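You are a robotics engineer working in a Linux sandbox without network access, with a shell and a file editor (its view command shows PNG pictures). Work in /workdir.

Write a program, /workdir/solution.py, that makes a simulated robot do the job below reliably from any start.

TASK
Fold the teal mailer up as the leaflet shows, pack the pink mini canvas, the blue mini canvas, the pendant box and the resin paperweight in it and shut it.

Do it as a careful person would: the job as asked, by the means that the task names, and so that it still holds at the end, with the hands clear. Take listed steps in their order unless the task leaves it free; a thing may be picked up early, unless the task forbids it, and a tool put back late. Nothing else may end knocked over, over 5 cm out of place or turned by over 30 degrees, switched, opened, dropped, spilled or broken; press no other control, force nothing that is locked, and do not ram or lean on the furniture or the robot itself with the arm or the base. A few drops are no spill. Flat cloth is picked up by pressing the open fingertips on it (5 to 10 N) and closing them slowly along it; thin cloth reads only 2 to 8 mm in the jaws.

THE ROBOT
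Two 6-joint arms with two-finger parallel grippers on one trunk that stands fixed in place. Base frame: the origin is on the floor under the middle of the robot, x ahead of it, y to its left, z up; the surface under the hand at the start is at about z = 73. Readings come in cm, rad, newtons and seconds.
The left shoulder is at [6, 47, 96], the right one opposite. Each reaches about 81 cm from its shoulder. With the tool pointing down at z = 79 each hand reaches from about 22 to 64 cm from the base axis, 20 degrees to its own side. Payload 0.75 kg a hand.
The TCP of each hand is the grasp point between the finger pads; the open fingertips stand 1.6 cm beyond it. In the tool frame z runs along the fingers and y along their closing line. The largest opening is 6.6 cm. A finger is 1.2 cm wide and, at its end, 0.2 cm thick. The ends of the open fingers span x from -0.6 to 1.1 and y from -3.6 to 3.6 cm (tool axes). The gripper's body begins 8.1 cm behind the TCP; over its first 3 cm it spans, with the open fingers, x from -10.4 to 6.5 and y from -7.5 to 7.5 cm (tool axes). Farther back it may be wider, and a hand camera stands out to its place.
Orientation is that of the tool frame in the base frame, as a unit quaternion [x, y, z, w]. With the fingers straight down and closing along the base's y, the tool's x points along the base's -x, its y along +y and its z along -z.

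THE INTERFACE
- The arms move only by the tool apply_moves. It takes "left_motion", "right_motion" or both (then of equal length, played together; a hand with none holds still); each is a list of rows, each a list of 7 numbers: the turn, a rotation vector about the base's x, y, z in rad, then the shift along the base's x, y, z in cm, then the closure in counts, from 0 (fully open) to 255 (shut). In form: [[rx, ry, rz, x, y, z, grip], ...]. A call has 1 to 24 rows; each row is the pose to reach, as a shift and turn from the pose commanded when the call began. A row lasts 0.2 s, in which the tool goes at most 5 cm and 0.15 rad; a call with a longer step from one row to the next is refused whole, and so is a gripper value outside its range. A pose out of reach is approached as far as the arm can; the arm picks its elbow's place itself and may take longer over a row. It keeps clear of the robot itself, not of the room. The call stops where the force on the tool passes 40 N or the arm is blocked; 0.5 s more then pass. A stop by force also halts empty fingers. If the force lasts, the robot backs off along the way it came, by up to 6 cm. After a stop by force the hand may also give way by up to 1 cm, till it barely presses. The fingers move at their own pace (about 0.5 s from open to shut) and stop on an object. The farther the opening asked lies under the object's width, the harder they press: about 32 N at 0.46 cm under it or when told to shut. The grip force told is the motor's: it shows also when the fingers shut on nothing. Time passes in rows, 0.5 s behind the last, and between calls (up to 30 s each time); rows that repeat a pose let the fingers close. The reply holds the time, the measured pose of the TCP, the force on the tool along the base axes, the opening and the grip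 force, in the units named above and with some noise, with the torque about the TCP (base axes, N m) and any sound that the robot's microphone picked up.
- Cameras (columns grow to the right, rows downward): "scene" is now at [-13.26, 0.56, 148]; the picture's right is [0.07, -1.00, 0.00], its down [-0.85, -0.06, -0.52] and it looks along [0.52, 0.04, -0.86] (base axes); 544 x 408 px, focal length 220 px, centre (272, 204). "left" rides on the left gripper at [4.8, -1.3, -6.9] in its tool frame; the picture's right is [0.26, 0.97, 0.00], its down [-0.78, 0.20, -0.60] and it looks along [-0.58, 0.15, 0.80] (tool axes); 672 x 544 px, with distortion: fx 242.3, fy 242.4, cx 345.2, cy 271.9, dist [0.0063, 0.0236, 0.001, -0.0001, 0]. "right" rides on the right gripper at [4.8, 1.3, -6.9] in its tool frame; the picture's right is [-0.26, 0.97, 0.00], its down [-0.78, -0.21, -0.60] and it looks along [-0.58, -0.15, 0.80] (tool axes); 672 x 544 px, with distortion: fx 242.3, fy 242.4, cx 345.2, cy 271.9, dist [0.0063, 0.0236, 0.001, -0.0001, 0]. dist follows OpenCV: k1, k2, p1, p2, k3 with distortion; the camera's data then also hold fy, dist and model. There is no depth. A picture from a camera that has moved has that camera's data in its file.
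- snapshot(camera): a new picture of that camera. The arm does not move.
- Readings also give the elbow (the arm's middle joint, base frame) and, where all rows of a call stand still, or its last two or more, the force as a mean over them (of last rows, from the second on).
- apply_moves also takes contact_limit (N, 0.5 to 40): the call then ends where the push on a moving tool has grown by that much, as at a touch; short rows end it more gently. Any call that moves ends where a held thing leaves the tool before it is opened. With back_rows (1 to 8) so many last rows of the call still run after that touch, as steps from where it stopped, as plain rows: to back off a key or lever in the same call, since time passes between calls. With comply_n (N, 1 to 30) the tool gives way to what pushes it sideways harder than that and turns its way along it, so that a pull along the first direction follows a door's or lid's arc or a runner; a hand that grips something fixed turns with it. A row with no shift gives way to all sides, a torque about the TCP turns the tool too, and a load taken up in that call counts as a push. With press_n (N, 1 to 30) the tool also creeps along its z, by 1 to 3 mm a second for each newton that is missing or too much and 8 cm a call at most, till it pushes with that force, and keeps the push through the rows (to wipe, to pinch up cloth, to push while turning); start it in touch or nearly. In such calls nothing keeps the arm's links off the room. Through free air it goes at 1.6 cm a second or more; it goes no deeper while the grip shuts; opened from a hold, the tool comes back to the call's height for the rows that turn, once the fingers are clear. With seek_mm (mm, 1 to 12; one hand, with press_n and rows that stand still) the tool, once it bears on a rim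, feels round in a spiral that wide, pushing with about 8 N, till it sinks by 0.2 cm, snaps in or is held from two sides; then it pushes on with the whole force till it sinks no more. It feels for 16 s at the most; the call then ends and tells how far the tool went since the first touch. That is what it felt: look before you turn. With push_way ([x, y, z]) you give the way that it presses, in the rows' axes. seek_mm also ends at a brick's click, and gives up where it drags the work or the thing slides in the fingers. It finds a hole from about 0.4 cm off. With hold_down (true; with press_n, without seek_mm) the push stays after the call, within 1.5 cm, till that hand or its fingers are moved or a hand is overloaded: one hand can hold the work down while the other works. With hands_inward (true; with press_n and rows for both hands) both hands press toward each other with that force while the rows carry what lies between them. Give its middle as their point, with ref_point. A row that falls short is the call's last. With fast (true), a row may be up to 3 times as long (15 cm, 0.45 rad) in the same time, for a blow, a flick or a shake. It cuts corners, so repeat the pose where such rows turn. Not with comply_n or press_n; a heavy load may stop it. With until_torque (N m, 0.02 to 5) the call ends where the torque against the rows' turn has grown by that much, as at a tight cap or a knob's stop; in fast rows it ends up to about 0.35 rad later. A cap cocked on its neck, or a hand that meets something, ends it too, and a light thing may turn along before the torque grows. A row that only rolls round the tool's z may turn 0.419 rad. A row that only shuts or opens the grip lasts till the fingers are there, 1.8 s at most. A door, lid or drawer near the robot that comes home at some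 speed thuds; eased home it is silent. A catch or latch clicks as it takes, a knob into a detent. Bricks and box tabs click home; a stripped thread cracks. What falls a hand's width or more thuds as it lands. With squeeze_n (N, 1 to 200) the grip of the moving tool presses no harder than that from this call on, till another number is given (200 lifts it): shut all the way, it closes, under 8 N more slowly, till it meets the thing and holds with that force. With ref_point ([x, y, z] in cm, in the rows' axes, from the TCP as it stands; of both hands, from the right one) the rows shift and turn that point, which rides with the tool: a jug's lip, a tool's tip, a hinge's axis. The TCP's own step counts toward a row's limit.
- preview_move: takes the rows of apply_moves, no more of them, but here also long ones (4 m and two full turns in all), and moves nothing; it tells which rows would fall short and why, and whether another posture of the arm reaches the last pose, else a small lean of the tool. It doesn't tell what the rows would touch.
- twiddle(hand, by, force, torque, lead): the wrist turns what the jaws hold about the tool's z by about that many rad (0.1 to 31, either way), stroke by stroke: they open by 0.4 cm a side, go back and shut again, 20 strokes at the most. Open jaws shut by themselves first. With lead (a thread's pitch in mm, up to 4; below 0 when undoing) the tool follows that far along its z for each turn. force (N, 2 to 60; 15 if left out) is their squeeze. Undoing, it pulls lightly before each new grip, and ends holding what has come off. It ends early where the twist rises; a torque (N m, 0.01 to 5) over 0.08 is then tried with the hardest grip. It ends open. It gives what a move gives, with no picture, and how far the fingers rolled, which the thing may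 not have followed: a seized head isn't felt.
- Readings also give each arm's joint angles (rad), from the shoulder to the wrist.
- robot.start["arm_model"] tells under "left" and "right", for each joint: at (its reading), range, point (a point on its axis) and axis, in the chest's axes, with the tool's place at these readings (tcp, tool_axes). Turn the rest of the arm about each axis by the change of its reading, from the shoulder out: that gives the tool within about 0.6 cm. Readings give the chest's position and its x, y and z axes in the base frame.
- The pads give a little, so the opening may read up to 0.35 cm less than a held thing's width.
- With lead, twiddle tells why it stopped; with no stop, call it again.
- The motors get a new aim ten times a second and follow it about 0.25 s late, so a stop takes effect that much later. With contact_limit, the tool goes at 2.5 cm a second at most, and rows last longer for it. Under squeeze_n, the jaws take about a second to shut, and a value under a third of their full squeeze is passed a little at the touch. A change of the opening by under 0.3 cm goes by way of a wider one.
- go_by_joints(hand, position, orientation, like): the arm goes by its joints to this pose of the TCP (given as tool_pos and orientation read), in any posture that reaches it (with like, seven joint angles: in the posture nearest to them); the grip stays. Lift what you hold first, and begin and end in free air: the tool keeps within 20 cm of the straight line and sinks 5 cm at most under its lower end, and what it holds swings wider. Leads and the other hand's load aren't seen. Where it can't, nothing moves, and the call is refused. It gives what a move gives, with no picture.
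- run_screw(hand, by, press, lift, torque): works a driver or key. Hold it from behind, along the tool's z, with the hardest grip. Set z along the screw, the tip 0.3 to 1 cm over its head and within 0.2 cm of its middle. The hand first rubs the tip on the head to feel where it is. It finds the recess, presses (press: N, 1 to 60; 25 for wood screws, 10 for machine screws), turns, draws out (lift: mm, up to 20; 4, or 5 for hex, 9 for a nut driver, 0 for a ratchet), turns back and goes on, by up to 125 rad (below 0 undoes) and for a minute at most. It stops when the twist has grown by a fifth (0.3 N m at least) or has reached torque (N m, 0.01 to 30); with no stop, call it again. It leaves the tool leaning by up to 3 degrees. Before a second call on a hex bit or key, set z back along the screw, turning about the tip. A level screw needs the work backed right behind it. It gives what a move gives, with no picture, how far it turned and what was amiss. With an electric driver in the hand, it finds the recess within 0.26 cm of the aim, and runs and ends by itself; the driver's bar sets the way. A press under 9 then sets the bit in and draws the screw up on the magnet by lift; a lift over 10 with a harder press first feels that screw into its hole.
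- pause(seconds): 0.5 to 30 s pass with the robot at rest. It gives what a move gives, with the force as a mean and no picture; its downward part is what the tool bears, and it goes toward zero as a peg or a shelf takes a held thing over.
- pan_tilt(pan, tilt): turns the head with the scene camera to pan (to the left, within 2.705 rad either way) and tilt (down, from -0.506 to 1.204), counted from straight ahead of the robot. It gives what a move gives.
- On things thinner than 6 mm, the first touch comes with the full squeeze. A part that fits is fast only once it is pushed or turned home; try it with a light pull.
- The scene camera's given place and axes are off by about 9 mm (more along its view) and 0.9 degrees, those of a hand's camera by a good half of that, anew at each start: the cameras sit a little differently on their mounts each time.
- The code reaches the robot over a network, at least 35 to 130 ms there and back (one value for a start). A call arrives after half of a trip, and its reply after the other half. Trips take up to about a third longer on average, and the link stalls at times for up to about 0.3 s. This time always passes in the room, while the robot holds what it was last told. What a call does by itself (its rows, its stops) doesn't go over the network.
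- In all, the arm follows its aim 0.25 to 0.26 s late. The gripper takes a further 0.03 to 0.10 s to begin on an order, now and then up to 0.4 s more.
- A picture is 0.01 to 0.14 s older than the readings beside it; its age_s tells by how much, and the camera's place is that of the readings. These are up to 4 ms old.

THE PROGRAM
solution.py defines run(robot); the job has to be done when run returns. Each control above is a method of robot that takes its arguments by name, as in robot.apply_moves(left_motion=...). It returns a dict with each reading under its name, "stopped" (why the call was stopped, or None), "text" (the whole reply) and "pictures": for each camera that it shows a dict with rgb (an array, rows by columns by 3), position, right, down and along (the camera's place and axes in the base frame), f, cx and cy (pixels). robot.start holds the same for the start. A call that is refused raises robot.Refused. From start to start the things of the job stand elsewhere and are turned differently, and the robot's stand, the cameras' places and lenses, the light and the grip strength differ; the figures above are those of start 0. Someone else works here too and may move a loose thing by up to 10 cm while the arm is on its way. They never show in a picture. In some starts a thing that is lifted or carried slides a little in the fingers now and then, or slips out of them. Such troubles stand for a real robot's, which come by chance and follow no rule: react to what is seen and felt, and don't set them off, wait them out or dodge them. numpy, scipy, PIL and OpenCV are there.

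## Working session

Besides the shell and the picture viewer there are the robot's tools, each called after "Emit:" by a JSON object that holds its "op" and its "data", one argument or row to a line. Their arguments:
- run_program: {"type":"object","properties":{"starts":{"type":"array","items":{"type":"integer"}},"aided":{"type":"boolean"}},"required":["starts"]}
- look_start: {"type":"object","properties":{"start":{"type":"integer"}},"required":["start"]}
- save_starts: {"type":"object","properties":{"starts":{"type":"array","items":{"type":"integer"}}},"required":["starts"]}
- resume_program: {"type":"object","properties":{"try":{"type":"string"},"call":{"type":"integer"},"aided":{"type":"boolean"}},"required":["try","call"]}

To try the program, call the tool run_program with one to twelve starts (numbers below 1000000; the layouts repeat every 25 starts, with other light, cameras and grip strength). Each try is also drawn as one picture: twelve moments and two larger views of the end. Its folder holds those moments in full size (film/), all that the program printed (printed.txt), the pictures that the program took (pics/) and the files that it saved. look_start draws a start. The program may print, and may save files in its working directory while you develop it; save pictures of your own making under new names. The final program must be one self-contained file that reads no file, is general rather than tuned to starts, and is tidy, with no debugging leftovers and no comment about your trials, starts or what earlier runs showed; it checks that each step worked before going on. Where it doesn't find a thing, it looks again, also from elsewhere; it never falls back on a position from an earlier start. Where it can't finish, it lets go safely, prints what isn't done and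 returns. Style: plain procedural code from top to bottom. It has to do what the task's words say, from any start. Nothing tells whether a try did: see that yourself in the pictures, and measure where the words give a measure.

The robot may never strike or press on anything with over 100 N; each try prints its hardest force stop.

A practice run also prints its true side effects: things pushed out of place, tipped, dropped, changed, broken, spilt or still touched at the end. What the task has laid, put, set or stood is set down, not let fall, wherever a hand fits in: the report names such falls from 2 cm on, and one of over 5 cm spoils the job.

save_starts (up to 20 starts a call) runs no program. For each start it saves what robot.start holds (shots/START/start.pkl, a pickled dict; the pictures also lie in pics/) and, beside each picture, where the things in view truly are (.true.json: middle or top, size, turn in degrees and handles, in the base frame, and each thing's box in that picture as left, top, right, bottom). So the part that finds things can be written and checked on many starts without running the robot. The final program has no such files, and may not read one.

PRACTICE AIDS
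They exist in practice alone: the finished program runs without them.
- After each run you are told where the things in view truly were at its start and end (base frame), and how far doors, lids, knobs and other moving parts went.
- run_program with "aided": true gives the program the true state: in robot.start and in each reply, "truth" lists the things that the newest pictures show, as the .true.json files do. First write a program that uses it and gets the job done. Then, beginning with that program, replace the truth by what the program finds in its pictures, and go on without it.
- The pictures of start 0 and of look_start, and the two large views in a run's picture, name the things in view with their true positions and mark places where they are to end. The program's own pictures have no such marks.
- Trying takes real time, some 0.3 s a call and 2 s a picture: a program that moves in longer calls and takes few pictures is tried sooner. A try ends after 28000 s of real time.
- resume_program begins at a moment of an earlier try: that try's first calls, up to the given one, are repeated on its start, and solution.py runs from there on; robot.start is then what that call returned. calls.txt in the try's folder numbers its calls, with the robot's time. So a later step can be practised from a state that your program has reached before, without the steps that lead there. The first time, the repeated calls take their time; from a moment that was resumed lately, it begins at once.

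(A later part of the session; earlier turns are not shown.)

```bash
cd /workdir/dev; ls -la; cat mk.sh; wc -l p_*.py dbg.py
```

```text
total 5228
drwxr-xr-x 4 agent agent    4096 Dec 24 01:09 .
drwxr-xr-x 8 agent agent    4096 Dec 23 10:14 ..
-rw-r--r-- 1 agent agent 2536747 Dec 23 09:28 all.png
drwxr-xr-x 2 agent agent    4096 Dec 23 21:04 bak1
drwxr-xr-x 2 agent agent    4096 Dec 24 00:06 bak2
-rw-r--r-- 1 agent agent    5133 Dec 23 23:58 dbg.py
-rw-r--r-- 1 agent agent    1202 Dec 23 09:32 e1.py
-rw-r--r-- 1 agent agent    2063 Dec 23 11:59 e10.py
-rw-r--r-- 1 agent agent    2808 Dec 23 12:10 e11.py
-rw-r--r-- 1 agent agent    1086 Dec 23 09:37 e2.py
-rw-r--r-- 1 agent agent    1718 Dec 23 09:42 e3.py
-rw-r--r-- 1 agent agent     967 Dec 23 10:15 e4.py
-rw-r--r-- 1 agent agent    1976 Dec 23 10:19 e5.py
-rw-r--r-- 1 agent agent    3449 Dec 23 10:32 e6.py
-rw-r--r-- 1 agent agent    2354 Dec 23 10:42 e7.py
-rw-r--r-- 1 agent agent    2549 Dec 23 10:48 e8.py
-rw-r--r-- 1 agent agent    3119 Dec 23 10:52 e9.py
-rw-r--r-- 1 agent agent     212 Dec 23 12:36 f1.py
-rw-r--r-- 1 agent agent    1605 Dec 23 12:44 f2.py
-rw-r--r-- 1 agent agent     485 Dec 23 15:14 f3.py
-rw-r--r-- 1 agent agent    2430 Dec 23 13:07 f4.py
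-rw-r--r-- 1 agent agent    2202 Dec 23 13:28 f5.py
-rw-r--r-- 1 agent agent    1693 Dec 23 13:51 f6.py
-rw-r--r-- 1 agent agent    2125 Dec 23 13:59 f7.py
-rw-r--r-- 1 agent agent    2420 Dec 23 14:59 f8.py
-rw-r--r-- 1 agent agent    2136 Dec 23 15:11 f9.py
-rw-r--r-- 1 agent agent     163 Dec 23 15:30 g1.py
-rw-r--r-- 1 agent agent    1019 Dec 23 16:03 g2.py
-rw-r--r-- 1 agent agent     560 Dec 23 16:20 h1.py
-rw-r--r-- 1 agent agent     869 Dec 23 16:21 hs.py
-rw-r--r-- 1 agent agent     558 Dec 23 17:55 i1.py
-rw-r--r-- 1 agent agent     384 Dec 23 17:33 i2.py
-rw-r--r-- 1 agent agent     944 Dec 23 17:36 i3.py
-rw-r--r-- 1 agent agent    1411 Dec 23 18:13 j1.py
-rw-r--r-- 1 agent agent    2136 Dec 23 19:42 j10.py
-rw-r--r-- 1 agent agent    1792 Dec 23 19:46 j11.py
-rw-r--r-- 1 agent agent    2912 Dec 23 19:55 j12.py
-rw-r--r-- 1 agent agent     670 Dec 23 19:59 j13.py
-rw-r--r-- 1 agent agent     945 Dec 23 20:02 j14.py
-rw-r--r-- 1 agent agent    1357 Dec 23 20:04 j15.py
-rw-r--r-- 1 agent agent    2179 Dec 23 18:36 j2.py
-rw-r--r-- 1 agent agent    2170 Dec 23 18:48 j3.py
-rw-r--r-- 1 agent agent    5843 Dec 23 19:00 j4.py
-rw-r--r-- 1 agent agent    2068 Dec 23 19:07 j5.py
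-rw-r--r-- 1 agent agent    2036 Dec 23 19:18 j6.py
-rw-r--r-- 1 agent agent    2771 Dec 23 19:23 j7.py
-rw-r--r-- 1 agent agent    2200 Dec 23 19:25 j8.py
-rw-r--r-- 1 agent agent     967 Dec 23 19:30 j9.py
-rw-r--r-- 1 agent agent     685 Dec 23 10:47 k1.py
-rw-r--r-- 1 agent agent    4323 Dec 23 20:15 k2.py
-rw-r--r-- 1 agent agent    4795 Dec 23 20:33 k3.py
-rw-r--r-- 1 agent agent    1038 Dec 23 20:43 k4.py
-rw-r--r-- 1 agent agent    6476 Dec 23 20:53 k5.py
-rw-r--r-- 1 agent agent     409 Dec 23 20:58 k6.py
-rw-r--r-- 1 agent agent    6355 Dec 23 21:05 k7.py
-rw-r--r-- 1 agent agent    1130 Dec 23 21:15 k8.py
-rw-r--r-- 1 agent agent     575 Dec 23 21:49 l1.py
-rw-r--r-- 1 agent agent     956 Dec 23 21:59 l2.py
-rw-r--r-- 1 agent agent     728 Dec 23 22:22 l3.py
-rw-r--r-- 1 agent agent    2138 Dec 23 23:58 l4.py
-rw-r--r-- 1 agent agent    1901 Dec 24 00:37 l5.py
-rw-r--r-- 1 agent agent    1838 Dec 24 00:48 l6.py
-rwxr-xr-x 1 agent agent     222 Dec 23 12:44 last.sh
-rw-r--r-- 1 agent agent     287 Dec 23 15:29 lk.py
-rw-r--r-- 1 agent agent 1412263 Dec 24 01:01 m.png
-rw-r--r-- 1 agent agent  744637 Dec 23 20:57 m0.png
-rwxr-xr-x 1 agent agent     226 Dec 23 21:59 mk.sh
-rw-r--r-- 1 agent agent     644 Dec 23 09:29 mont.py
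-rw-r--r-- 1 agent agent    2624 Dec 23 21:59 off.py
-rw-r--r-- 1 agent agent   13209 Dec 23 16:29 old_ops1.py
-rw-r--r-- 1 agent agent    3413 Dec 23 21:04 p_arm.py
-rw-r--r-- 1 agent agent    3450 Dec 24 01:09 p_finger.py
-rw-r--r-- 1 agent agent     708 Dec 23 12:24 p_head.py
-rw-r--r-- 1 agent agent    4511 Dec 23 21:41 p_item.py
-rw-r--r-- 1 agent agent    4368 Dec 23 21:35 p_item2.py
-rw-r--r-- 1 agent agent    8255 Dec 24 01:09 p_look.py
-rw-r--r-- 1 agent agent   11654 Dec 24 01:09 p_model.py
-rw-r--r-- 1 agent agent    5436 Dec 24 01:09 p_move.py
-rw-r--r-- 1 agent agent   15117 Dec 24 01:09 p_ops.py
-rw-r--r-- 1 agent agent    8697 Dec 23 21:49 p_pack.py
-rw-r--r-- 1 agent agent    3642 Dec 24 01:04 p_see.py
-rw-r--r-- 1 agent agent    6528 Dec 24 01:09 p_shut.py
-rw-r--r-- 1 agent agent    7477 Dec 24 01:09 p_side.py
-rw-r--r-- 1 agent agent     789 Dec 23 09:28 parts.py
-rw-r--r-- 1 agent agent   32284 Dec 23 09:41 post.pkl
-rw-r--r-- 1 agent agent     621 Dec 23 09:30 r1.py
-rw-r--r-- 1 agent agent    1133 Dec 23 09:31 r2.py
-rw-r--r-- 1 agent agent     843 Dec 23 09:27 summ.py
-rw-r--r-- 1 agent agent     727 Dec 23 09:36 t1.py
-rw-r--r-- 1 agent agent     844 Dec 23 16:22 t10.py
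-rw-r--r-- 1 agent agent    1951 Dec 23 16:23 t11.py
-rw-r--r-- 1 agent agent     238 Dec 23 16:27 t12.py
-rw-r--r-- 1 agent agent    1137 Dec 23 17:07 t13.py
-rw-r--r-- 1 agent agent    1247 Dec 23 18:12 t14.py
-rw-r--r-- 1 agent agent     514 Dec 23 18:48 t15.py
-rw-r--r-- 1 agent agent    1373 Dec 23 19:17 t16.py
-rw-r--r-- 1 agent agent    1205 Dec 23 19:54 t17.py
-rw-r--r-- 1 agent agent    1155 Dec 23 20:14 t18.py
-rw-r--r-- 1 agent agent     779 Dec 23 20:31 t19.py
-rw-r--r-- 1 agent agent    1639 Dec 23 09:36 t2.py
-rw-r--r-- 1 agent agent     927 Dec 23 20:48 t20.py
-rw-r--r-- 1 agent agent    1478 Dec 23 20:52 t21.py
-rw-r--r-- 1 agent agent     799 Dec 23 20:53 t22.py
-rw-r--r-- 1 agent agent     907 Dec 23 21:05 t23.py
-rw-r--r-- 1 agent agent     892 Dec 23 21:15 t24.py
-rw-r--r-- 1 agent agent     546 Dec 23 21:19 t25.py
-rw-r--r-- 1 agent agent    1079 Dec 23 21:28 t26.py
-rw-r--r-- 1 agent agent    1064 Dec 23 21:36 t26b.py
-rw-r--r-- 1 agent agent    1101 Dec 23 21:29 t27.py
-rw-r--r-- 1 agent agent    1486 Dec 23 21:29 t28.py
-rw-r--r-- 1 agent agent    1747 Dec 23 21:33 t29.py
-rw-r--r-- 1 agent agent    1294 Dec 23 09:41 t3.py
-rw-r--r-- 1 agent agent    1070 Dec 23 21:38 t30.py
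-rw-r--r-- 1 agent agent     784 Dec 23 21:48 t31.py
-rw-r--r-- 1 agent agent     834 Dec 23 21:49 t32.py
-rw-r--r-- 1 agent agent    1015 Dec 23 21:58 t33.py
-rw-r--r-- 1 agent agent     677 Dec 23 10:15 t4.py
-rw-r--r-- 1 agent agent    1719 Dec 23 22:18 t40.py
-rw-r--r-- 1 agent agent    1469 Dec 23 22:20 t41.py
-rw-r--r-- 1 agent agent    1313 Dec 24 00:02 t42.py
-rw-r--r-- 1 agent agent     196 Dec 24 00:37 t43.py
-rw-r--r-- 1 agent agent    1172 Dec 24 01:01 t44.py
-rw-r--r-- 1 agent agent    1431 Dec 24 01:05 t45.py
-rw-r--r-- 1 agent agent    2482 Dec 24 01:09 t46.py
-rw-r--r-- 1 agent agent     471 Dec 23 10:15 t5.py
-rw-r--r-- 1 agent agent     301 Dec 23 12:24 t6.py
-rw-r--r-- 1 agent agent     716 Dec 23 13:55 t7.py
-rw-r--r-- 1 agent agent     373 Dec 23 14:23 t8.py
-rw-r--r-- 1 agent agent     869 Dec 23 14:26 t9.py
-rw-r--r-- 1 agent agent     460 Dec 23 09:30 top.py
-rw-r--r-- 1 agent agent    1244 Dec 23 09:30 u.py
-rw-r--r-- 1 agent agent    1995 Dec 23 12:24 v.py
-rw-r--r-- 1 agent agent    2842 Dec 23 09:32 x0.py
#!/bin/bash
cd /workdir/dev; cat p_head.py p_model.py p_see.py p_finger.py p_arm.py p_move.py p_look.py p_ops.py p_side.py p_item.py p_pack.py p_shut.py dbg.py "$@" > ../solution.py; python3 -m py_compile ../solution.py; date
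   73 p_arm.py
   63 p_finger.py
   32 p_head.py
   82 p_item.py
   81 p_item2.py
  187 p_look.py
  242 p_model.py
  135 p_move.py
  348 p_ops.py
  181 p_pack.py
   69 p_see.py
  132 p_shut.py
  163 p_side.py
   75 dbg.py
 1863 total
```

```bash
cd /workdir/dev; cat p_head.py p_model.py p_see.py
```

```text
import cv2
import numpy as np
from scipy.spatial.transform import Rotation as Rot

HANDS = ('left', 'right')
UP = np.array([0.0, 0.0, 1.0])
S = {}


def unit(v):
    return np.array(v, float) / np.linalg.norm(v)


def turn_about(axis, degrees):
    return cv2.Rodrigues(unit(axis) * np.radians(degrees))[0]


def frame(along, closing):
    """A tool orientation with the fingers along one direction, closing as nearly as can be along another."""
    z = unit(along)
    y = unit(closing - z * (np.array(closing) @ z))
    return np.c_[np.cross(y, z), y, z]


def flat_pose(x, y, yaw):
    return pose(turn_about(UP, yaw), [x, y, TABLE])


def yaw_of(T):
    return np.degrees(np.arctan2(T[1, 0], T[0, 0]))


# ---------------------------------------------------------------- the mailer's shape
# Mailer frame: origin under the middle of the floor panel, x along the long side, y toward the lid.
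CARD = 0.28
TABLE = 73.0


def mirrored(half):
    return half + [(-x, y) for x, y in reversed(half)]


def make_panels():
    """name -> (parent, point on the crease, axis of the fold, outline in the flat blank)"""
    panels = {
        'floor': (None, None, None, mirrored([(9.82, -5.9), (9.82, 5.9)])),
        'front': ('floor', (0, -5.9), (-1, 0), mirrored([(0.4, -10.62), (0.9, -11.05), (1.08, -11.62), (9.5, -11.62), (9.5, -5.9)])),
        'back': ('floor', (0, 5.9), (1, 0), mirrored([(9.5, 5.9), (9.5, 11.7)])),
        'lid': ('back', (0, 11.7), (1, 0), mirrored([(8.67, 11.7), (8.67, 23.15)])),
        'tuck': ('lid', (0, 23.15), (1, 0), mirrored([(8.2, 23.15), (8.2, 26.1), (7.95, 27.05), (7.25, 27.85), (6.1, 28.25)])),
    }
    ear = [(9.5, 6.15), (14.5, 6.15), (14.88, 6.53), (14.88, 9.8), (12.45, 11.18), (9.5, 11.4)]
    for s, side in ((-1, 'L'), (1, 'R')):
        for name, parent, x0, outline in (
                ('fear', 'front', 9.5, [(x, -y) for x, y in ear]),
                ('bear', 'back', 9.5, ear),
                ('outer', 'floor', 9.82, [(9.82, -5.9), (15.64, -5.9), (15.64, 5.9), (9.82, 5.9)]),
                ('top', 'outer' + side, 15.64, [(15.64, -5.58), (16.32, -5.58), (16.32, 5.58), (15.64, 5.58)]),
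                ('inner', 'top' + side, 16.32, [(16.32, -5.55), (21.75, -5.35), (21.75, 5.35), (16.32, 5.55)]),
                ('wing', 'lid', 8.67, [(8.67, 11.85), (9.8, 12.12), (11.0, 12.9), (12.2, 14.35), (13.55, 16.8), (13.55, 20.7), (8.67, 22.42)])):
            panels[name + side] = (parent, (s * x0, 0), (0, -s), [(s * x, y) for x, y in outline])
    return panels


PANELS = make_panels()
NAMES = list(PANELS)
SLOTS = [[(sx * x, sy * y) for x, y in ((8.89, 1.86), (9.35, 1.86), (9.35, 4.29), (8.89, 4.29))] for sx in (-1, 1) for sy in (-1, 1)]


def make_chart():
    """A raster of the flat blank (20 cells a cm) that holds each panel's number, and points along all panel edges."""
    chart = np.full((900, 960), -1, np.int8)
    rim = []
    for k, name in enumerate(NAMES):
        for hole, outline in enumerate([PANELS[name][3]] + (SLOTS if name == 'floor' else [])):
            poly = np.array(outline, float)
            cv2.fillPoly(chart, [np.round((poly + (24, 14)) * 320).astype(np.int32)], -1 if hole else k, shift=4)
            ahead = np.roll(poly, -1, 0)
            turn = np.sign(np.sum(poly[:, 0] * ahead[:, 1] - poly[:, 1] * ahead[:, 0])) * (-1 if hole else 1)
            for a, b in zip(poly, ahead):
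                length = np.linalg.norm(b - a)
                along = (b - a) / length
                count = int(length / 0.4)
                rim += [(k, *(a + (b - a) * (i + 0.5) / count), *along, turn) for i in range(count)]
    return chart, np.array(rim)


CHART, RIM = make_chart()


def fold(angles):
    """Each panel's turn and shift in the mailer frame, for crease angles in degrees."""
    turns, shifts = {'floor': np.eye(3)}, {'floor': np.array([0, 0, CARD / 2])}
    for name in NAMES[1:]:
        parent, point, axis, _ = PANELS[name]
        turn = cv2.Rodrigues(np.array([*axis, 0.0]) * np.radians(angles.get(name, 0.0)))[0]
        point = np.array([*point, 0.0])
        turns[name] = turns[parent] @ turn
        shifts[name] = shifts[parent] + turns[parent] @ (point - turn @ point)
    return np.array([turns[n] for n in NAMES]), np.array([shifts[n] for n in NAMES])


def on_panel(angles, name, x, y, up=0.0):
    """Where the blank's point (x, y) lies in the mailer frame."""
    turns, shifts = fold(angles)
    k = NAMES.index(name)
    return turns[k] @ [x, y, up] + shifts[k]


def surface(angles):
    """Points all over the mailer, in its own frame."""
    turns, shifts = fold(angles)
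    row, col = np.mgrid[8:900:32, 12:960:32].reshape(2, -1)
    k = CHART[row, col]
    flat = np.c_[col / 20 - 24, row / 20 - 14, 0 * row][k >= 0]
    return np.einsum('ijk,ik->ij', turns[k[k >= 0]], flat) + shifts[k[k >= 0]]


def cast(shape, eye, rays):
    """The panel that each ray meets first (-1 for none)."""
    first, nearest = np.full(len(rays), -1), np.full(len(rays), np.inf)
    for k, (turn, shift) in enumerate(zip(*shape)):
        o, d = (eye - shift) @ turn, rays @ turn
        t = (np.sign(o[2]) * CARD / 2 - o[2]) / np.where(np.abs(d[:, 2]) < 1e-9, 1e-9, d[:, 2])
        col = np.clip((o[0] + t * d[:, 0] + 24) * 20 + 0.5, 0, 959).astype(int)
        row = np.clip((o[1] + t * d[:, 1] + 14) * 20 + 0.5, 0, 899).astype(int)
        hit = (CHART[row, col] == k) & (t > 0) & (t < nearest)
        first[hit], nearest[hit] = k, t[hit]
    return first


# ---------------------------------------------------------------- cameras
# A pose is a 4 x 4 matrix; a camera's columns are the picture's right, its down, its view and its place.
def pose(turn, place):
    T = np.eye(4)
    T[:3, :3], T[:3, 3] = turn, place
    return T


def nudge(v):
    return pose(cv2.Rodrigues(np.array(v[:3], float))[0], v[3:6])


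def camera_of(pic):
    u, _, vt = np.linalg.svd(np.array([pic['right'], pic['down'], pic['along']], float).T)
    return pose(u @ vt, pic['position'])


def distort(pic, x, y):
    k1, k2, p1, p2, k3 = pic.get('dist', (0, 0, 0, 0, 0))
    r = np.minimum(x * x + y * y, 6.0)
    g = 1 + r * (k1 + r * (k2 + r * k3))
    return x * g + 2 * p1 * x * y + p2 * (r + 2 * x * x), y * g + p1 * (r + 2 * y * y) + 2 * p2 * x * y


def project(pic, cam, points):
    c = (np.asarray(points, float) - cam[:3, 3]) @ cam[:3, :3]
    z = np.maximum(c[..., 2], 1e-2)
    x, y = distort(pic, c[..., 0] / z, c[..., 1] / z)
    return np.stack([pic['f'] * x + pic['cx'], pic.get('fy', pic['f']) * y + pic['cy']], -1)


def rays_of(pic, cam, pixels):
    x0, y0 = (pixels[:, 0] - pic['cx']) / pic['f'], (pixels[:, 1] - pic['cy']) / pic.get('fy', pic['f'])
    x0, y0 = np.clip(x0, -2.2, 2.2), np.clip(y0, -2.2, 2.2)
    x, y = x0, y0
    for _ in range(12):
        xd, yd = distort(pic, x, y)
        x, y = x + 0.55 * (x0 - xd), y + 0.55 * (y0 - yd)
    return np.c_[x, y, np.ones_like(x)] @ cam[:3, :3].T


def sample(image, pixels):
    pixels = np.clip(pixels, -1e4, 1e4).astype(np.float32)
    return cv2.remap(image, pixels[..., 0], pixels[..., 1], cv2.INTER_LINEAR, borderMode=cv2.BORDER_REPLICATE)


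def in_picture(pic, pixels, margin):
    h, w = pic['rgb'].shape[:2]
    return (pixels[..., 0] > margin) & (pixels[..., 0] < w - 1 - margin) & (pixels[..., 1] > margin) & (pixels[..., 1] < h - 1 - margin)


def channels(pic):
    """Adds to a picture how teal and how bright each pixel is, with the table's colour taken as white."""
    if 'teal' not in pic:
        rgb = cv2.GaussianBlur(pic['rgb'].astype(np.float32), (0, 0), 0.7)
        flat = rgb[::4, ::4].reshape(-1, 3)
        pale = flat[flat.min(1) > 0.6 * flat.max(1)]
        pale = pale[pale.sum(1) >= np.percentile(pale.sum(1), 75)] if len(pale) > 50 else flat
        pic['white'] = rgb / np.maximum(np.median(pale, 0), 60).astype(np.float32)
        pic['teal'] = (pic['white'][..., 1] + pic['white'][..., 2]) / 2 - pic['white'][..., 0]
        pic['light'], pic['bright'] = pic['white'].mean(2), pic['white'].max(2)
        pic['is_teal'] = (pic['teal'] > 0.05) & (pic['teal'] > 0.35 * pic['light'])
    return pic


# ---------------------------------------------------------------- fitting the mailer to a picture
def rim_points(shape, eye, rim):
    """Points on the panels' edges, on the face that the eye sees, and the edges' directions."""
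    k = rim[:, 0].astype(int)
    turns, shifts = shape[0][k], shape[1][k]
    face = np.sign(np.einsum('ij,ij->i', eye - shifts, turns[:, :, 2]))
    points = np.einsum('ijk,ik->ij', turns, np.c_[rim[:, 1:3], face * CARD / 2]) + shifts
    return points, np.einsum('ijk,ik->ij', turns[:, :, :2], rim[:, 3:5]), face


def outline_in(pic, cam, angles):
    """The edge points that lie on the mailer's outline in this picture, clear of the dark fingers, with their pixels and outward normals."""
    shape = fold(angles)
    points, along, face = rim_points(shape, cam[:3, 3], RIM)
    uv = project(pic, cam, points)
    step = project(pic, cam, points + 0.05 * along) - uv
    scale = np.linalg.norm(step, axis=1) + 1e-9
    normal = np.c_[-step[:, 1], step[:, 0]] / scale[:, None] * (face * RIM[:, 5])[:, None]
    keep = in_picture(pic, uv, 6) & ((points - cam[:3, 3]) @ cam[:3, 2] > 1) & (scale > 0.03)
    for off, want in ((-1.5, RIM[:, 0]), (2.0, -1), (4.0, -1)):
        keep &= cast(shape, cam[:3, 3], rays_of(pic, cam, uv + off * normal)) == want
    keep &= sample(pic['bright'], np.array([uv + off * normal for off in (3, 6, 10)])).max(0) > 0.3
    return RIM[keep], uv[keep], normal[keep]


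def find_edges(pic, uv, normal, reach):
    """Along each normal, the nearest step from teal to something pale. Gives its offset and whether there is one."""
    offs = np.arange(-reach - 7, reach + 8.0)
    line = uv[:, None] + offs[None, :, None] * normal[:, None]
    teal, light = sample(pic['teal'], line), sample(pic['light'], line)
    inside = sample(pic['is_teal'].astype(np.float32), line) > 0.5
    drop = np.zeros_like(teal)
    drop[:, 1:-1] = teal[:, :-2] - teal[:, 2:]
    mid = np.arange(7, len(offs) - 7)
    pale = np.max([light[:, mid + i] - np.maximum(teal[:, mid + i], 0) for i in (2, 4, 7)], 0)
    good = ((drop[:, mid] >= drop[:, mid - 1]) & (drop[:, mid] > drop[:, mid + 1]) & (drop[:, mid] > 0.2 * teal[:, mid - 3])
            & inside[:, mid - 3] & (teal[:, mid + 3] < 0.45 * teal[:, mid - 3]) & (pale > 0.33) & in_picture(pic, line[:, mid], 3))
    best = mid[np.argmin(np.where(good, np.abs(offs[mid]), 1e3), 1)]
    rows = np.arange(len(uv))
    a, b, c = (drop[rows, best + i] for i in (-1, 0, 1))
    return offs[best] + np.clip(0.5 * (a - c) / np.minimum(a - 2 * b + c, -1e-6), -0.5, 0.5), good.any(1)


def fit_view(pic, view, slack, angles, loose, reaches, start=None):
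    """Moves the camera and the loose creases till the outline matches the picture.
    view: offsets -> the camera in the mailer frame; slack: the doubts of these offsets; loose: crease -> doubt in degrees.
    Gives the offsets, the angles and how many outline points matched, of how many."""
    channels(pic)
    free, n = list(loose), len(slack)
    doubt = np.r_[slack, [loose[name] for name in free]]

    def state(v):
        w = v * doubt
        return view(w[:n]), {**angles, **{name: angles.get(name, 0.0) + d for name, d in zip(free, w[n:])}}

    v, matched, total = np.zeros(len(doubt)), 0, 0
    if start is not None:
        v[:n] = start / doubt[:n]
    for reach in reaches:
        rim, uv, normal = outline_in(pic, *state(v))
        total = len(rim)
        off, found = find_edges(pic, uv, normal, reach) if total >= 8 else (None, [])
        if np.sum(found) < 8:
            return np.zeros(n), angles, 0, total
        rim, goal, normal = rim[found], (uv + off[:, None] * normal)[found], normal[found]

        def miss(u):
            c, a = state(u)
            return np.sum((project(pic, c, rim_points(fold(a), c[:3, 3], rim)[0]) - goal) * normal, 1)

        for _ in range(3):
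            e = miss(v)
            J = np.array([(miss(v + 1e-3 * d) - e) / 1e-3 for d in np.eye(len(v))]).T
            width = max(0.7, reach / 4)
            w = 0.3 / width ** 2 / (1 + (e / width) ** 2)
            v = v - np.linalg.solve(J.T @ (J * w[:, None]) + np.eye(len(v)), J.T @ (w * e) + v)
        matched = int(np.sum(np.abs(miss(v)) < 1.3))
    return (v * doubt)[:n], state(v)[1], matched, total


# ---------------------------------------------------------------- finding the mailer
def silhouette_miss(pic, cam, angles):
    """How many of a grid of pixels gainsay this shape of the mailer."""
    if 'grid' not in channels(pic):
        h, w = pic['teal'].shape
        step = 2 if w < 600 else 6
        v, u = np.mgrid[2:h:step, 2:w:step].reshape(2, -1)
        pale = (pic['light'] > 0.4) & ~pic['is_teal']
        pic['grid'] = rays_of(pic, np.eye(4), np.c_[u, v].astype(float)), pic['is_teal'][v, u], pale[v, u]
    rays, teal, pale = pic['grid']
    hit = cast(fold(angles), cam[:3, 3], rays @ cam[:3, :3].T) >= 0
    return int(np.sum(hit & pale) + np.sum(~hit & teal))


def search_mailer(pic, angles, xs, ys, yaws):
    """The poses on a grid at which the mailer covers most teal in a picture of the scene camera, best first."""
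    cam, points = camera_of(channels(pic)), surface(angles)
    score = cv2.GaussianBlur(pic['is_teal'] - 1.0 * ((pic['light'] > 0.4) & ~pic['is_teal']), (0, 0), 1.2).astype(np.float32)
    places = np.array([(x, y, TABLE) for x in xs for y in ys])
    found = []
    for yaw in yaws:
        total = sample(score, project(pic, cam, places[:, None] + points @ turn_about(UP, yaw).T)).mean(1)
        found.append((total.max(), flat_pose(*places[total.argmax(), :2], yaw)))
    return [T for _, T in sorted(found, key=lambda f: -f[0])]


def level(T):
    return flat_pose(T[0, 3], T[1, 3], yaw_of(T))


def mailer_in_scene(pic, angles, near=None):
    """The mailer's pose in a picture of the scene camera, or None."""
    if near is None:
        grid = np.arange(20, 64, 1.5), np.arange(-14, 60, 1.5), np.arange(-180, 180, 6)
    else:
        span = np.arange(-15, 15.1, 1.25)
        grid = near[0, 3] + span, near[1, 3] + span, yaw_of(near) + np.arange(-60, 61, 6)
    fits = []
    for T in search_mailer(pic, angles, *grid)[:4]:
        cam = np.linalg.inv(T) @ camera_of(pic)
        w, _, matched, total = fit_view(pic, lambda w: nudge(w) @ cam, [0.004, 0.004, 0.1, 2, 2, 0.6], angles, {}, (6, 4, 3, 3))
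        fits.append((matched, total, level(T @ np.linalg.inv(nudge(w)))))
    matched, total, T = max(fits, key=lambda f: f[0])
    return T if matched > 0.3 * total and matched > 40 else None


def fit_hand_view(pic, view, slack, angles, loose, wide, start=None):
    """Fits the mailer to a hand camera's picture, and tries other angles for the loose creases."""
    reaches = (40, 28, 18, 12, 8, 5, 3, 3) if wide > 1 else (20, 12, 8, 5, 3, 3)
    near = {name: min(doubt, 8) for name, doubt in loose.items()}
    best = fit_view(pic, view, slack, angles, near, reaches, start)
    tried = {**dict.fromkeys(loose, 0.0), **best[1]}
    for name, doubt in loose.items():
        if doubt > 8:
            options = [a for a in angles.get(name, 0.0) + np.arange(-doubt, doubt + 1, 6.0) if a > -6] + [tried[name]]
            tried[name] = min(options, key=lambda a: silhouette_miss(pic, view(best[0]), {**tried, name: a}))
    if any(tried[name] != best[1].get(name) for name in loose):
        other = fit_view(pic, view, slack, tried, near, reaches[-5:], best[0])
        best = min(best, other, key=lambda f: silhouette_miss(pic, view(f[0]), f[1]))
    return best


def seek_in_view(pic, view, slack, angles, loose):
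    """Fits the mailer from the likeliest of many offsets."""
    trials = np.random.default_rng(0).normal(size=(160, len(slack))) * slack
    starts = [None] + sorted(trials, key=lambda w: silhouette_miss(pic, view(w), angles))[:3]
    return max((fit_hand_view(pic, view, slack, angles, loose, 2, w) for w in starts), key=lambda fit: fit[2] ** 2 / (fit[3] + 1))
```

```bash
cd /workdir/dev; cat p_finger.py p_arm.py p_move.py
```

```text
# ---------------------------------------------------------------- where the hand camera sits on the hand
# Two straight edges of a shut finger in the tool frame (a point at the tip, and the slopes dx/dz and dy/dz) and the tip's own edge.
FINGER = [0.844, 0.195, 1.64, -0.208, -0.416, -0.127, -0.007, 0.35, -0.095]


def finger_edges(opening, shape=FINGER):
    """Short pieces (start, end) along the fingers' outlines, each with a point inside the finger."""
    x1, y1, z1, dx1, dy1, x0, y0, dx0, dy0 = shape
    pieces = []
    for s in (-1, 1):
        def at(x, y, z):
            return [x, s * (opening / 2 + y), z]
        for d in np.linspace(0.35, 4.0, 16):
            inside = at(0.25, 0.1 * d, z1 - d)
            pieces.append([at(x1 - dx1 * e, y1 - dy1 * e, z1 - e) for e in (d, d + 0.1)] + [inside])
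            pieces.append([at(x0 - dx0 * e, y0 - dy0 * e, z1 - e) for e in (d, d + 0.1)] + [inside])
        for f in np.linspace(0.25, 0.7, 8):
            pieces.append([at(x0 + (x1 - x0) * e, 0.0, z1) for e in (f, f + 0.05)] + [at(0.25, 0.2, z1 - 1)])
    return np.array(pieces)


def finger_steps(pic, mount, pieces, reach):
    """Where the dark fingers end along the normals of the pieces: pixels, normals, and whether it is clear there."""
    a, b, inside = project(pic, mount, pieces).transpose(1, 0, 2)
    normal = (b - a)[:, ::-1] * (1, -1) / np.linalg.norm(b - a, axis=1)[:, None]
    normal *= np.sign(np.sum(normal * (a - inside), 1))[:, None]
    offs = np.arange(-reach - 3, reach + 4.0)
    top = sample(channels(pic)['bright'], a[:, None] + offs[None, :, None] * normal[:, None])
    mid = np.arange(3, len(offs) - 3)
    rise = np.zeros_like(top)
    rise[:, 1:-1] = top[:, 2:] - top[:, :-2]
    good = ((rise[:, mid] >= rise[:, mid - 1]) & (rise[:, mid] > rise[:, mid + 1]) & (top[:, mid - 3] < 0.33)
            & (top[:, mid + 3] > 1.7 * top[:, mid - 3]) & (top[:, mid + 3] > 0.33) & (rise[:, mid] > 0.06))
    best = mid[np.argmin(np.where(good, np.abs(offs[mid]), 1e3), 1)]
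    p, q, r = (rise[np.arange(len(a)), best + i] for i in (-1, 0, 1))
    off = offs[best] + np.clip(0.5 * (p - r) / np.minimum(p - 2 * q + r, -1e-6), -0.5, 0.5)
    return a + off[:, None] * normal, normal, good.any(1)


def fit_mount(pic, mount, opening):
    """The camera's true pose in the tool frame, from the open fingers' outlines; and the share of them that matched."""
    pieces = finger_edges(opening)
    doubt = np.array([0.01, 0.01, 0.01, 0.4, 0.4, 0.4])
    v = np.zeros(6)
    for reach in (45, 30, 20, 12, 6, 4, 3):
        goal, normal, found = finger_steps(pic, mount @ nudge(v * doubt), pieces, reach)

        def miss(u):
            return np.sum((project(pic, mount @ nudge(u * doubt), pieces[:, 0]) - goal) * normal, 1)[found]

        for _ in range(4):
            e = miss(v)
            J = np.array([(miss(v + 1e-3 * d) - e) / 1e-3 for d in np.eye(6)]).T
            width = max(0.6, reach / 4)
            w = 0.5 / width ** 2 / (1 + (e / width) ** 2)
            v = v - np.linalg.solve(J.T @ (J * w[:, None]) + np.eye(6), J.T @ (w * e) + v)
    return mount @ nudge(v * doubt), np.sum(np.abs(miss(v)) < 1.2) / len(pieces)


def nominal_mount(hand):
    s = 1 if hand == 'left' else -1
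    along, right = np.array([-0.577, 0.153 * s, 0.802]), np.array([0.256 * s, 0.967, 0.0])
    return camera_of({'right': right, 'down': np.cross(along, right), 'along': along, 'position': [4.8, -1.28 * s, -6.93]})
# ---------------------------------------------------------------- the arm's geometry
JOINTS = [0, 1, 3, 4, 5, 6]


def arm_chain(model, chest):
    """Joint readings, points, axes and limits, and the tool's pose at these readings, in the base frame."""
    u, _, vt = np.linalg.svd(np.array(model['tool_axes'], float).T)
    axes = np.array(model['axis'], float)[JOINTS]
    return {'at': np.array(model['at'])[JOINTS], 'points': np.array(model['point'])[JOINTS] + chest,
            'axes': axes / np.linalg.norm(axes, axis=1)[:, None], 'range': np.array(model['range'])[JOINTS],
            'tool': pose(u @ vt, np.array(model['tcp']) + chest)}


def forward(chain, q):
    """The tool's pose at the joint angles q, and the joints' axes and points."""
    T, axes, points = np.eye(4), [], []
    for axis, point, angle in zip(chain['axes'], chain['points'], q - chain['at']):
        axes.append(T[:3, :3] @ axis)
        points.append(T[:3, :3] @ point + T[:3, 3])
        turn = cv2.Rodrigues(axis * angle)[0]
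        T = T @ pose(turn, point - turn @ point)
    return T @ chain['tool'], np.array(axes), np.array(points)


def jacobian(T, axes, points):
    return np.r_[axes.T, np.cross(axes, T[:3, 3] - points).T]


def gap(goal, T):
    """The turn and the shift that take T to the goal."""
    return np.r_[Rot.from_matrix(goal[:3, :3] @ T[:3, :3].T).as_rotvec(), goal[:3, 3] - T[:3, 3]]


def inverse(chain, goal, q):
    """Joint angles near q for a pose, and by how many cm they miss it."""
    weight = np.array([20, 20, 20, 1, 1, 1.0])
    for _ in range(40):
        T, axes, points = forward(chain, q)
        e, J = gap(goal, T) * weight, jacobian(T, axes, points) * weight[:, None]
        if np.linalg.norm(e) < 2e-3:
            break
        dq = np.linalg.solve(J.T @ J + 0.3 * np.eye(6), J.T @ e)
        q = np.clip(q + dq / max(1, np.abs(dq).max() / 0.3), chain['range'][:, 0], chain['range'][:, 1])
    return q, np.linalg.norm(e)


def postures_for(chain, goal):
    """The two elbow-up postures for a pose; the wrist bends one way in the first and the other way in the second."""
    wrist = goal[:3, 3] - 20 * goal[:3, 2] - chain['points'][0]
    free = {**chain, 'range': np.r_[chain['range'][:3], [(-9, 9)] * 3]}
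    seed = np.array([-np.arctan2(wrist[1], wrist[0]), 0.2, 1.5, 0, 1.4, 0])
    for roll in (0, -2, 2):
        q, miss = inverse(free, goal, seed + [0, 0, 0, 0, 0, roll])
        if miss < 0.05:
            break
    both = [q, np.r_[q[:3], q[3] + np.pi, -q[4], q[5] + np.pi]]
    return [np.clip((p + np.pi) % (2 * np.pi) - np.pi, *chain['range'].T) for p in sorted(both, key=lambda p: -p[4])]


def follow(chain, q, poses):
    """How ill a way through these poses suits the arm when it starts in the posture q (under 1 is good)."""
    T, worst = poses[0], 0
    for goal in poses:
        for T in between(T, goal, 8, 0.3):
            ahead, miss = inverse(chain, T, q)
            room = np.minimum(ahead - chain['range'][:, 0], chain['range'][:, 1] - ahead).min()
            stretch = np.linalg.norm(T[:3, 3] - 20 * T[:3, 2] - chain['points'][1])
            worst = max(worst, miss + 6 * max(0, 0.2 - room) + max(0, np.abs(ahead - q).max() - 0.6)
                        + 0.25 * max(0, 24 - stretch, stretch - 58.5) + 0.08 * abs(ahead[3]) + 0.03 * abs(ahead[5]))
            if worst > 6:
                return worst
            q = ahead
    return worst
# ---------------------------------------------------------------- moving the hands
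def counts(opening):
    return int(np.clip(round(255 * (1 - opening / 6.6)), 0, 255))


def note(reply):
    if 'left_tool_pos' in reply:
        S['now'] = reply
        S['clicks'] += sum(line.count('click') for line in reply['text'].split('\n') if line.startswith('heard'))
    return reply


def read_pose(hand):
    return pose(Rot.from_quat(S['now'][hand + '_orientation']).as_matrix(), S['now'][hand + '_tool_pos'])


def true_pose(hand):
    """The reading, corrected by what the hand's camera has shown."""
    T = read_pose(hand)
    return pose(T[:3, :3] @ S['twist'][hand], T[:3, 3] + S['shift'][hand])


def joints(hand):
    return np.array(S['now'][hand + '_joint angles'])[JOINTS]


def as_read(hand, T):
    """What the readings say when the tool truly is at T."""
    return pose(T[:3, :3] @ S['twist'][hand].T, T[:3, 3] - S['shift'][hand])


def between(T, goal, step, turn):
    g = gap(goal, T)
    n = int(max(np.linalg.norm(g[3:]) / step, np.linalg.norm(g[:3]) / turn)) + 1
    return [pose(cv2.Rodrigues(g[:3] * i / n)[0] @ T[:3, :3], T[:3, 3] + g[3:] * i / n) for i in range(1, n + 1)]


def rebase(hand):
    """Takes the hand's present miss as an error to be made up, not as a load."""
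    S['aim'][hand] = inverse(S['chain'][hand], read_pose(hand), joints(hand))[0]


def commands_through(hand, way, step, turn, led):
    """The poses to command, a row apart, for a way of (pose, grip) points. Each joint may be led by its dead band."""
    chain, q, lead, band = S['chain'][hand], S['aim'][hand], S['lead'][hand], S['band'][hand]
    T = forward(chain, q)[0]
    last = forward(chain, q + lead)[0]
    out = [(last, S['grip'][hand])]
    for goal, grip in way:
        S['grip'][hand] = S['grip'][hand] if grip is None else grip
        for T in between(T, as_read(hand, goal), step, turn):
            ahead = inverse(chain, T, q)[0]
            q, lead = ahead, np.clip(lead + 12 * led * (ahead - q), -band, band)
            lead = np.clip(q + lead, *chain['range'].T) - q
            out += [(C, S['grip'][hand]) for C in between(out[-1][0], forward(chain, q + lead)[0], 4.8, 0.145)]
    S['aim'][hand], S['lead'][hand] = q, lead
    return out


def play(ways, step=3.5, turn=0.125, touching=False, led=True, **options):
    """Takes one or both hands through their ways. A hand that is touching keeps its aim, so it presses but does not wind up."""
    plans = {hand: commands_through(hand, way, step, turn, led) for hand, way in ways.items()}
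    count = max(len(plan) for plan in plans.values())
    plans = {hand: plan + plan[-1:] * (count - len(plan)) for hand, plan in plans.items()}
    for i in range(0, count - 1, 24):
        motions = {hand + '_motion': [[*map(float, gap(C, plan[i][0])), grip] for C, grip in plan[i + 1:i + 25]] for hand, plan in plans.items()}
        reply = note(S['robot'].apply_moves(**motions, **options))
        short = 'out of reach' in reply['text']
        if reply['stopped'] or short:
            break
    for hand in HANDS:
        if reply['stopped'] or (short and hand in plans):
            S['lead'][hand] = np.zeros(6)
        if reply['stopped'] or (hand in plans and (short or not touching)):
            rebase(hand)
    return not (reply['stopped'] or short)


def move(hand, *goals, grip=None, **options):
    return play({hand: [(goal, grip) for goal in goals]}, **options)


def aim_of(hand):
    T = forward(S['chain'][hand], S['aim'][hand])[0]
    return pose(T[:3, :3] @ S['twist'][hand], T[:3, 3] + S['shift'][hand])


def settle(hand, goal, near=0.2, tries=2):
    """Corrects the hand's pose in free air till it is near the goal."""
    for _ in range(tries):
        g = gap(goal, true_pose(hand))
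        if np.linalg.norm(g[3:]) < near and np.linalg.norm(g[:3]) < 0.12 * near:
            break
        move(hand, goal)
    return np.linalg.norm(gap(goal, true_pose(hand))[3:])


def shifted(T, by):
    return pose(T[:3, :3], T[:3, 3] + by)


def tip_of(finger=0, opening=6.6):
    """A fingertip in the tool frame: finger is -1 or 1 for one of them, 0 for the middle between them."""
    return np.array([0.36, finger * opening / 2, 1.64])


def at(point, turn, tip):
    """The tool's pose that puts the tip at a point, both point and turn being given in the mailer frame."""
    return S['mailer'] @ pose(turn, np.array(point, float) - turn @ tip)


def where(hand, tip):
    """The tip's place in the mailer frame."""
    return (np.linalg.inv(S['mailer']) @ true_pose(hand) @ [*tip, 1])[:3]


def wait(seconds):
    note(S['robot'].pause(seconds=seconds))


def snapshot(camera):
    return note(S['robot'].snapshot(camera=camera))['pictures'][camera]


def begin(robot):
    S.update(robot=robot, now=robot.start, grip={h: 0 for h in HANDS}, twist={h: np.eye(3) for h in HANDS},
             shift={h: np.zeros(3) for h in HANDS}, angles={}, mount={}, usual={h: np.eye(3) for h in HANDS},
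             looked={}, clicks=0)
    S['chain'] = {h: arm_chain(robot.start['arm_model'][h], np.array(robot.start['chest position'])) for h in HANDS}
    S.update(aim={}, lead={h: np.zeros(6) for h in HANDS}, band={h: np.radians([0.15, 1.15, 0.4, 0.2, 0.35, 0.15]) for h in HANDS})
    for hand in HANDS:
        rebase(hand)
        S['mount'][hand] = fit_mount(robot.start['pictures'][hand], nominal_mount(hand), robot.start[hand + '_grip_width'])[0]
```

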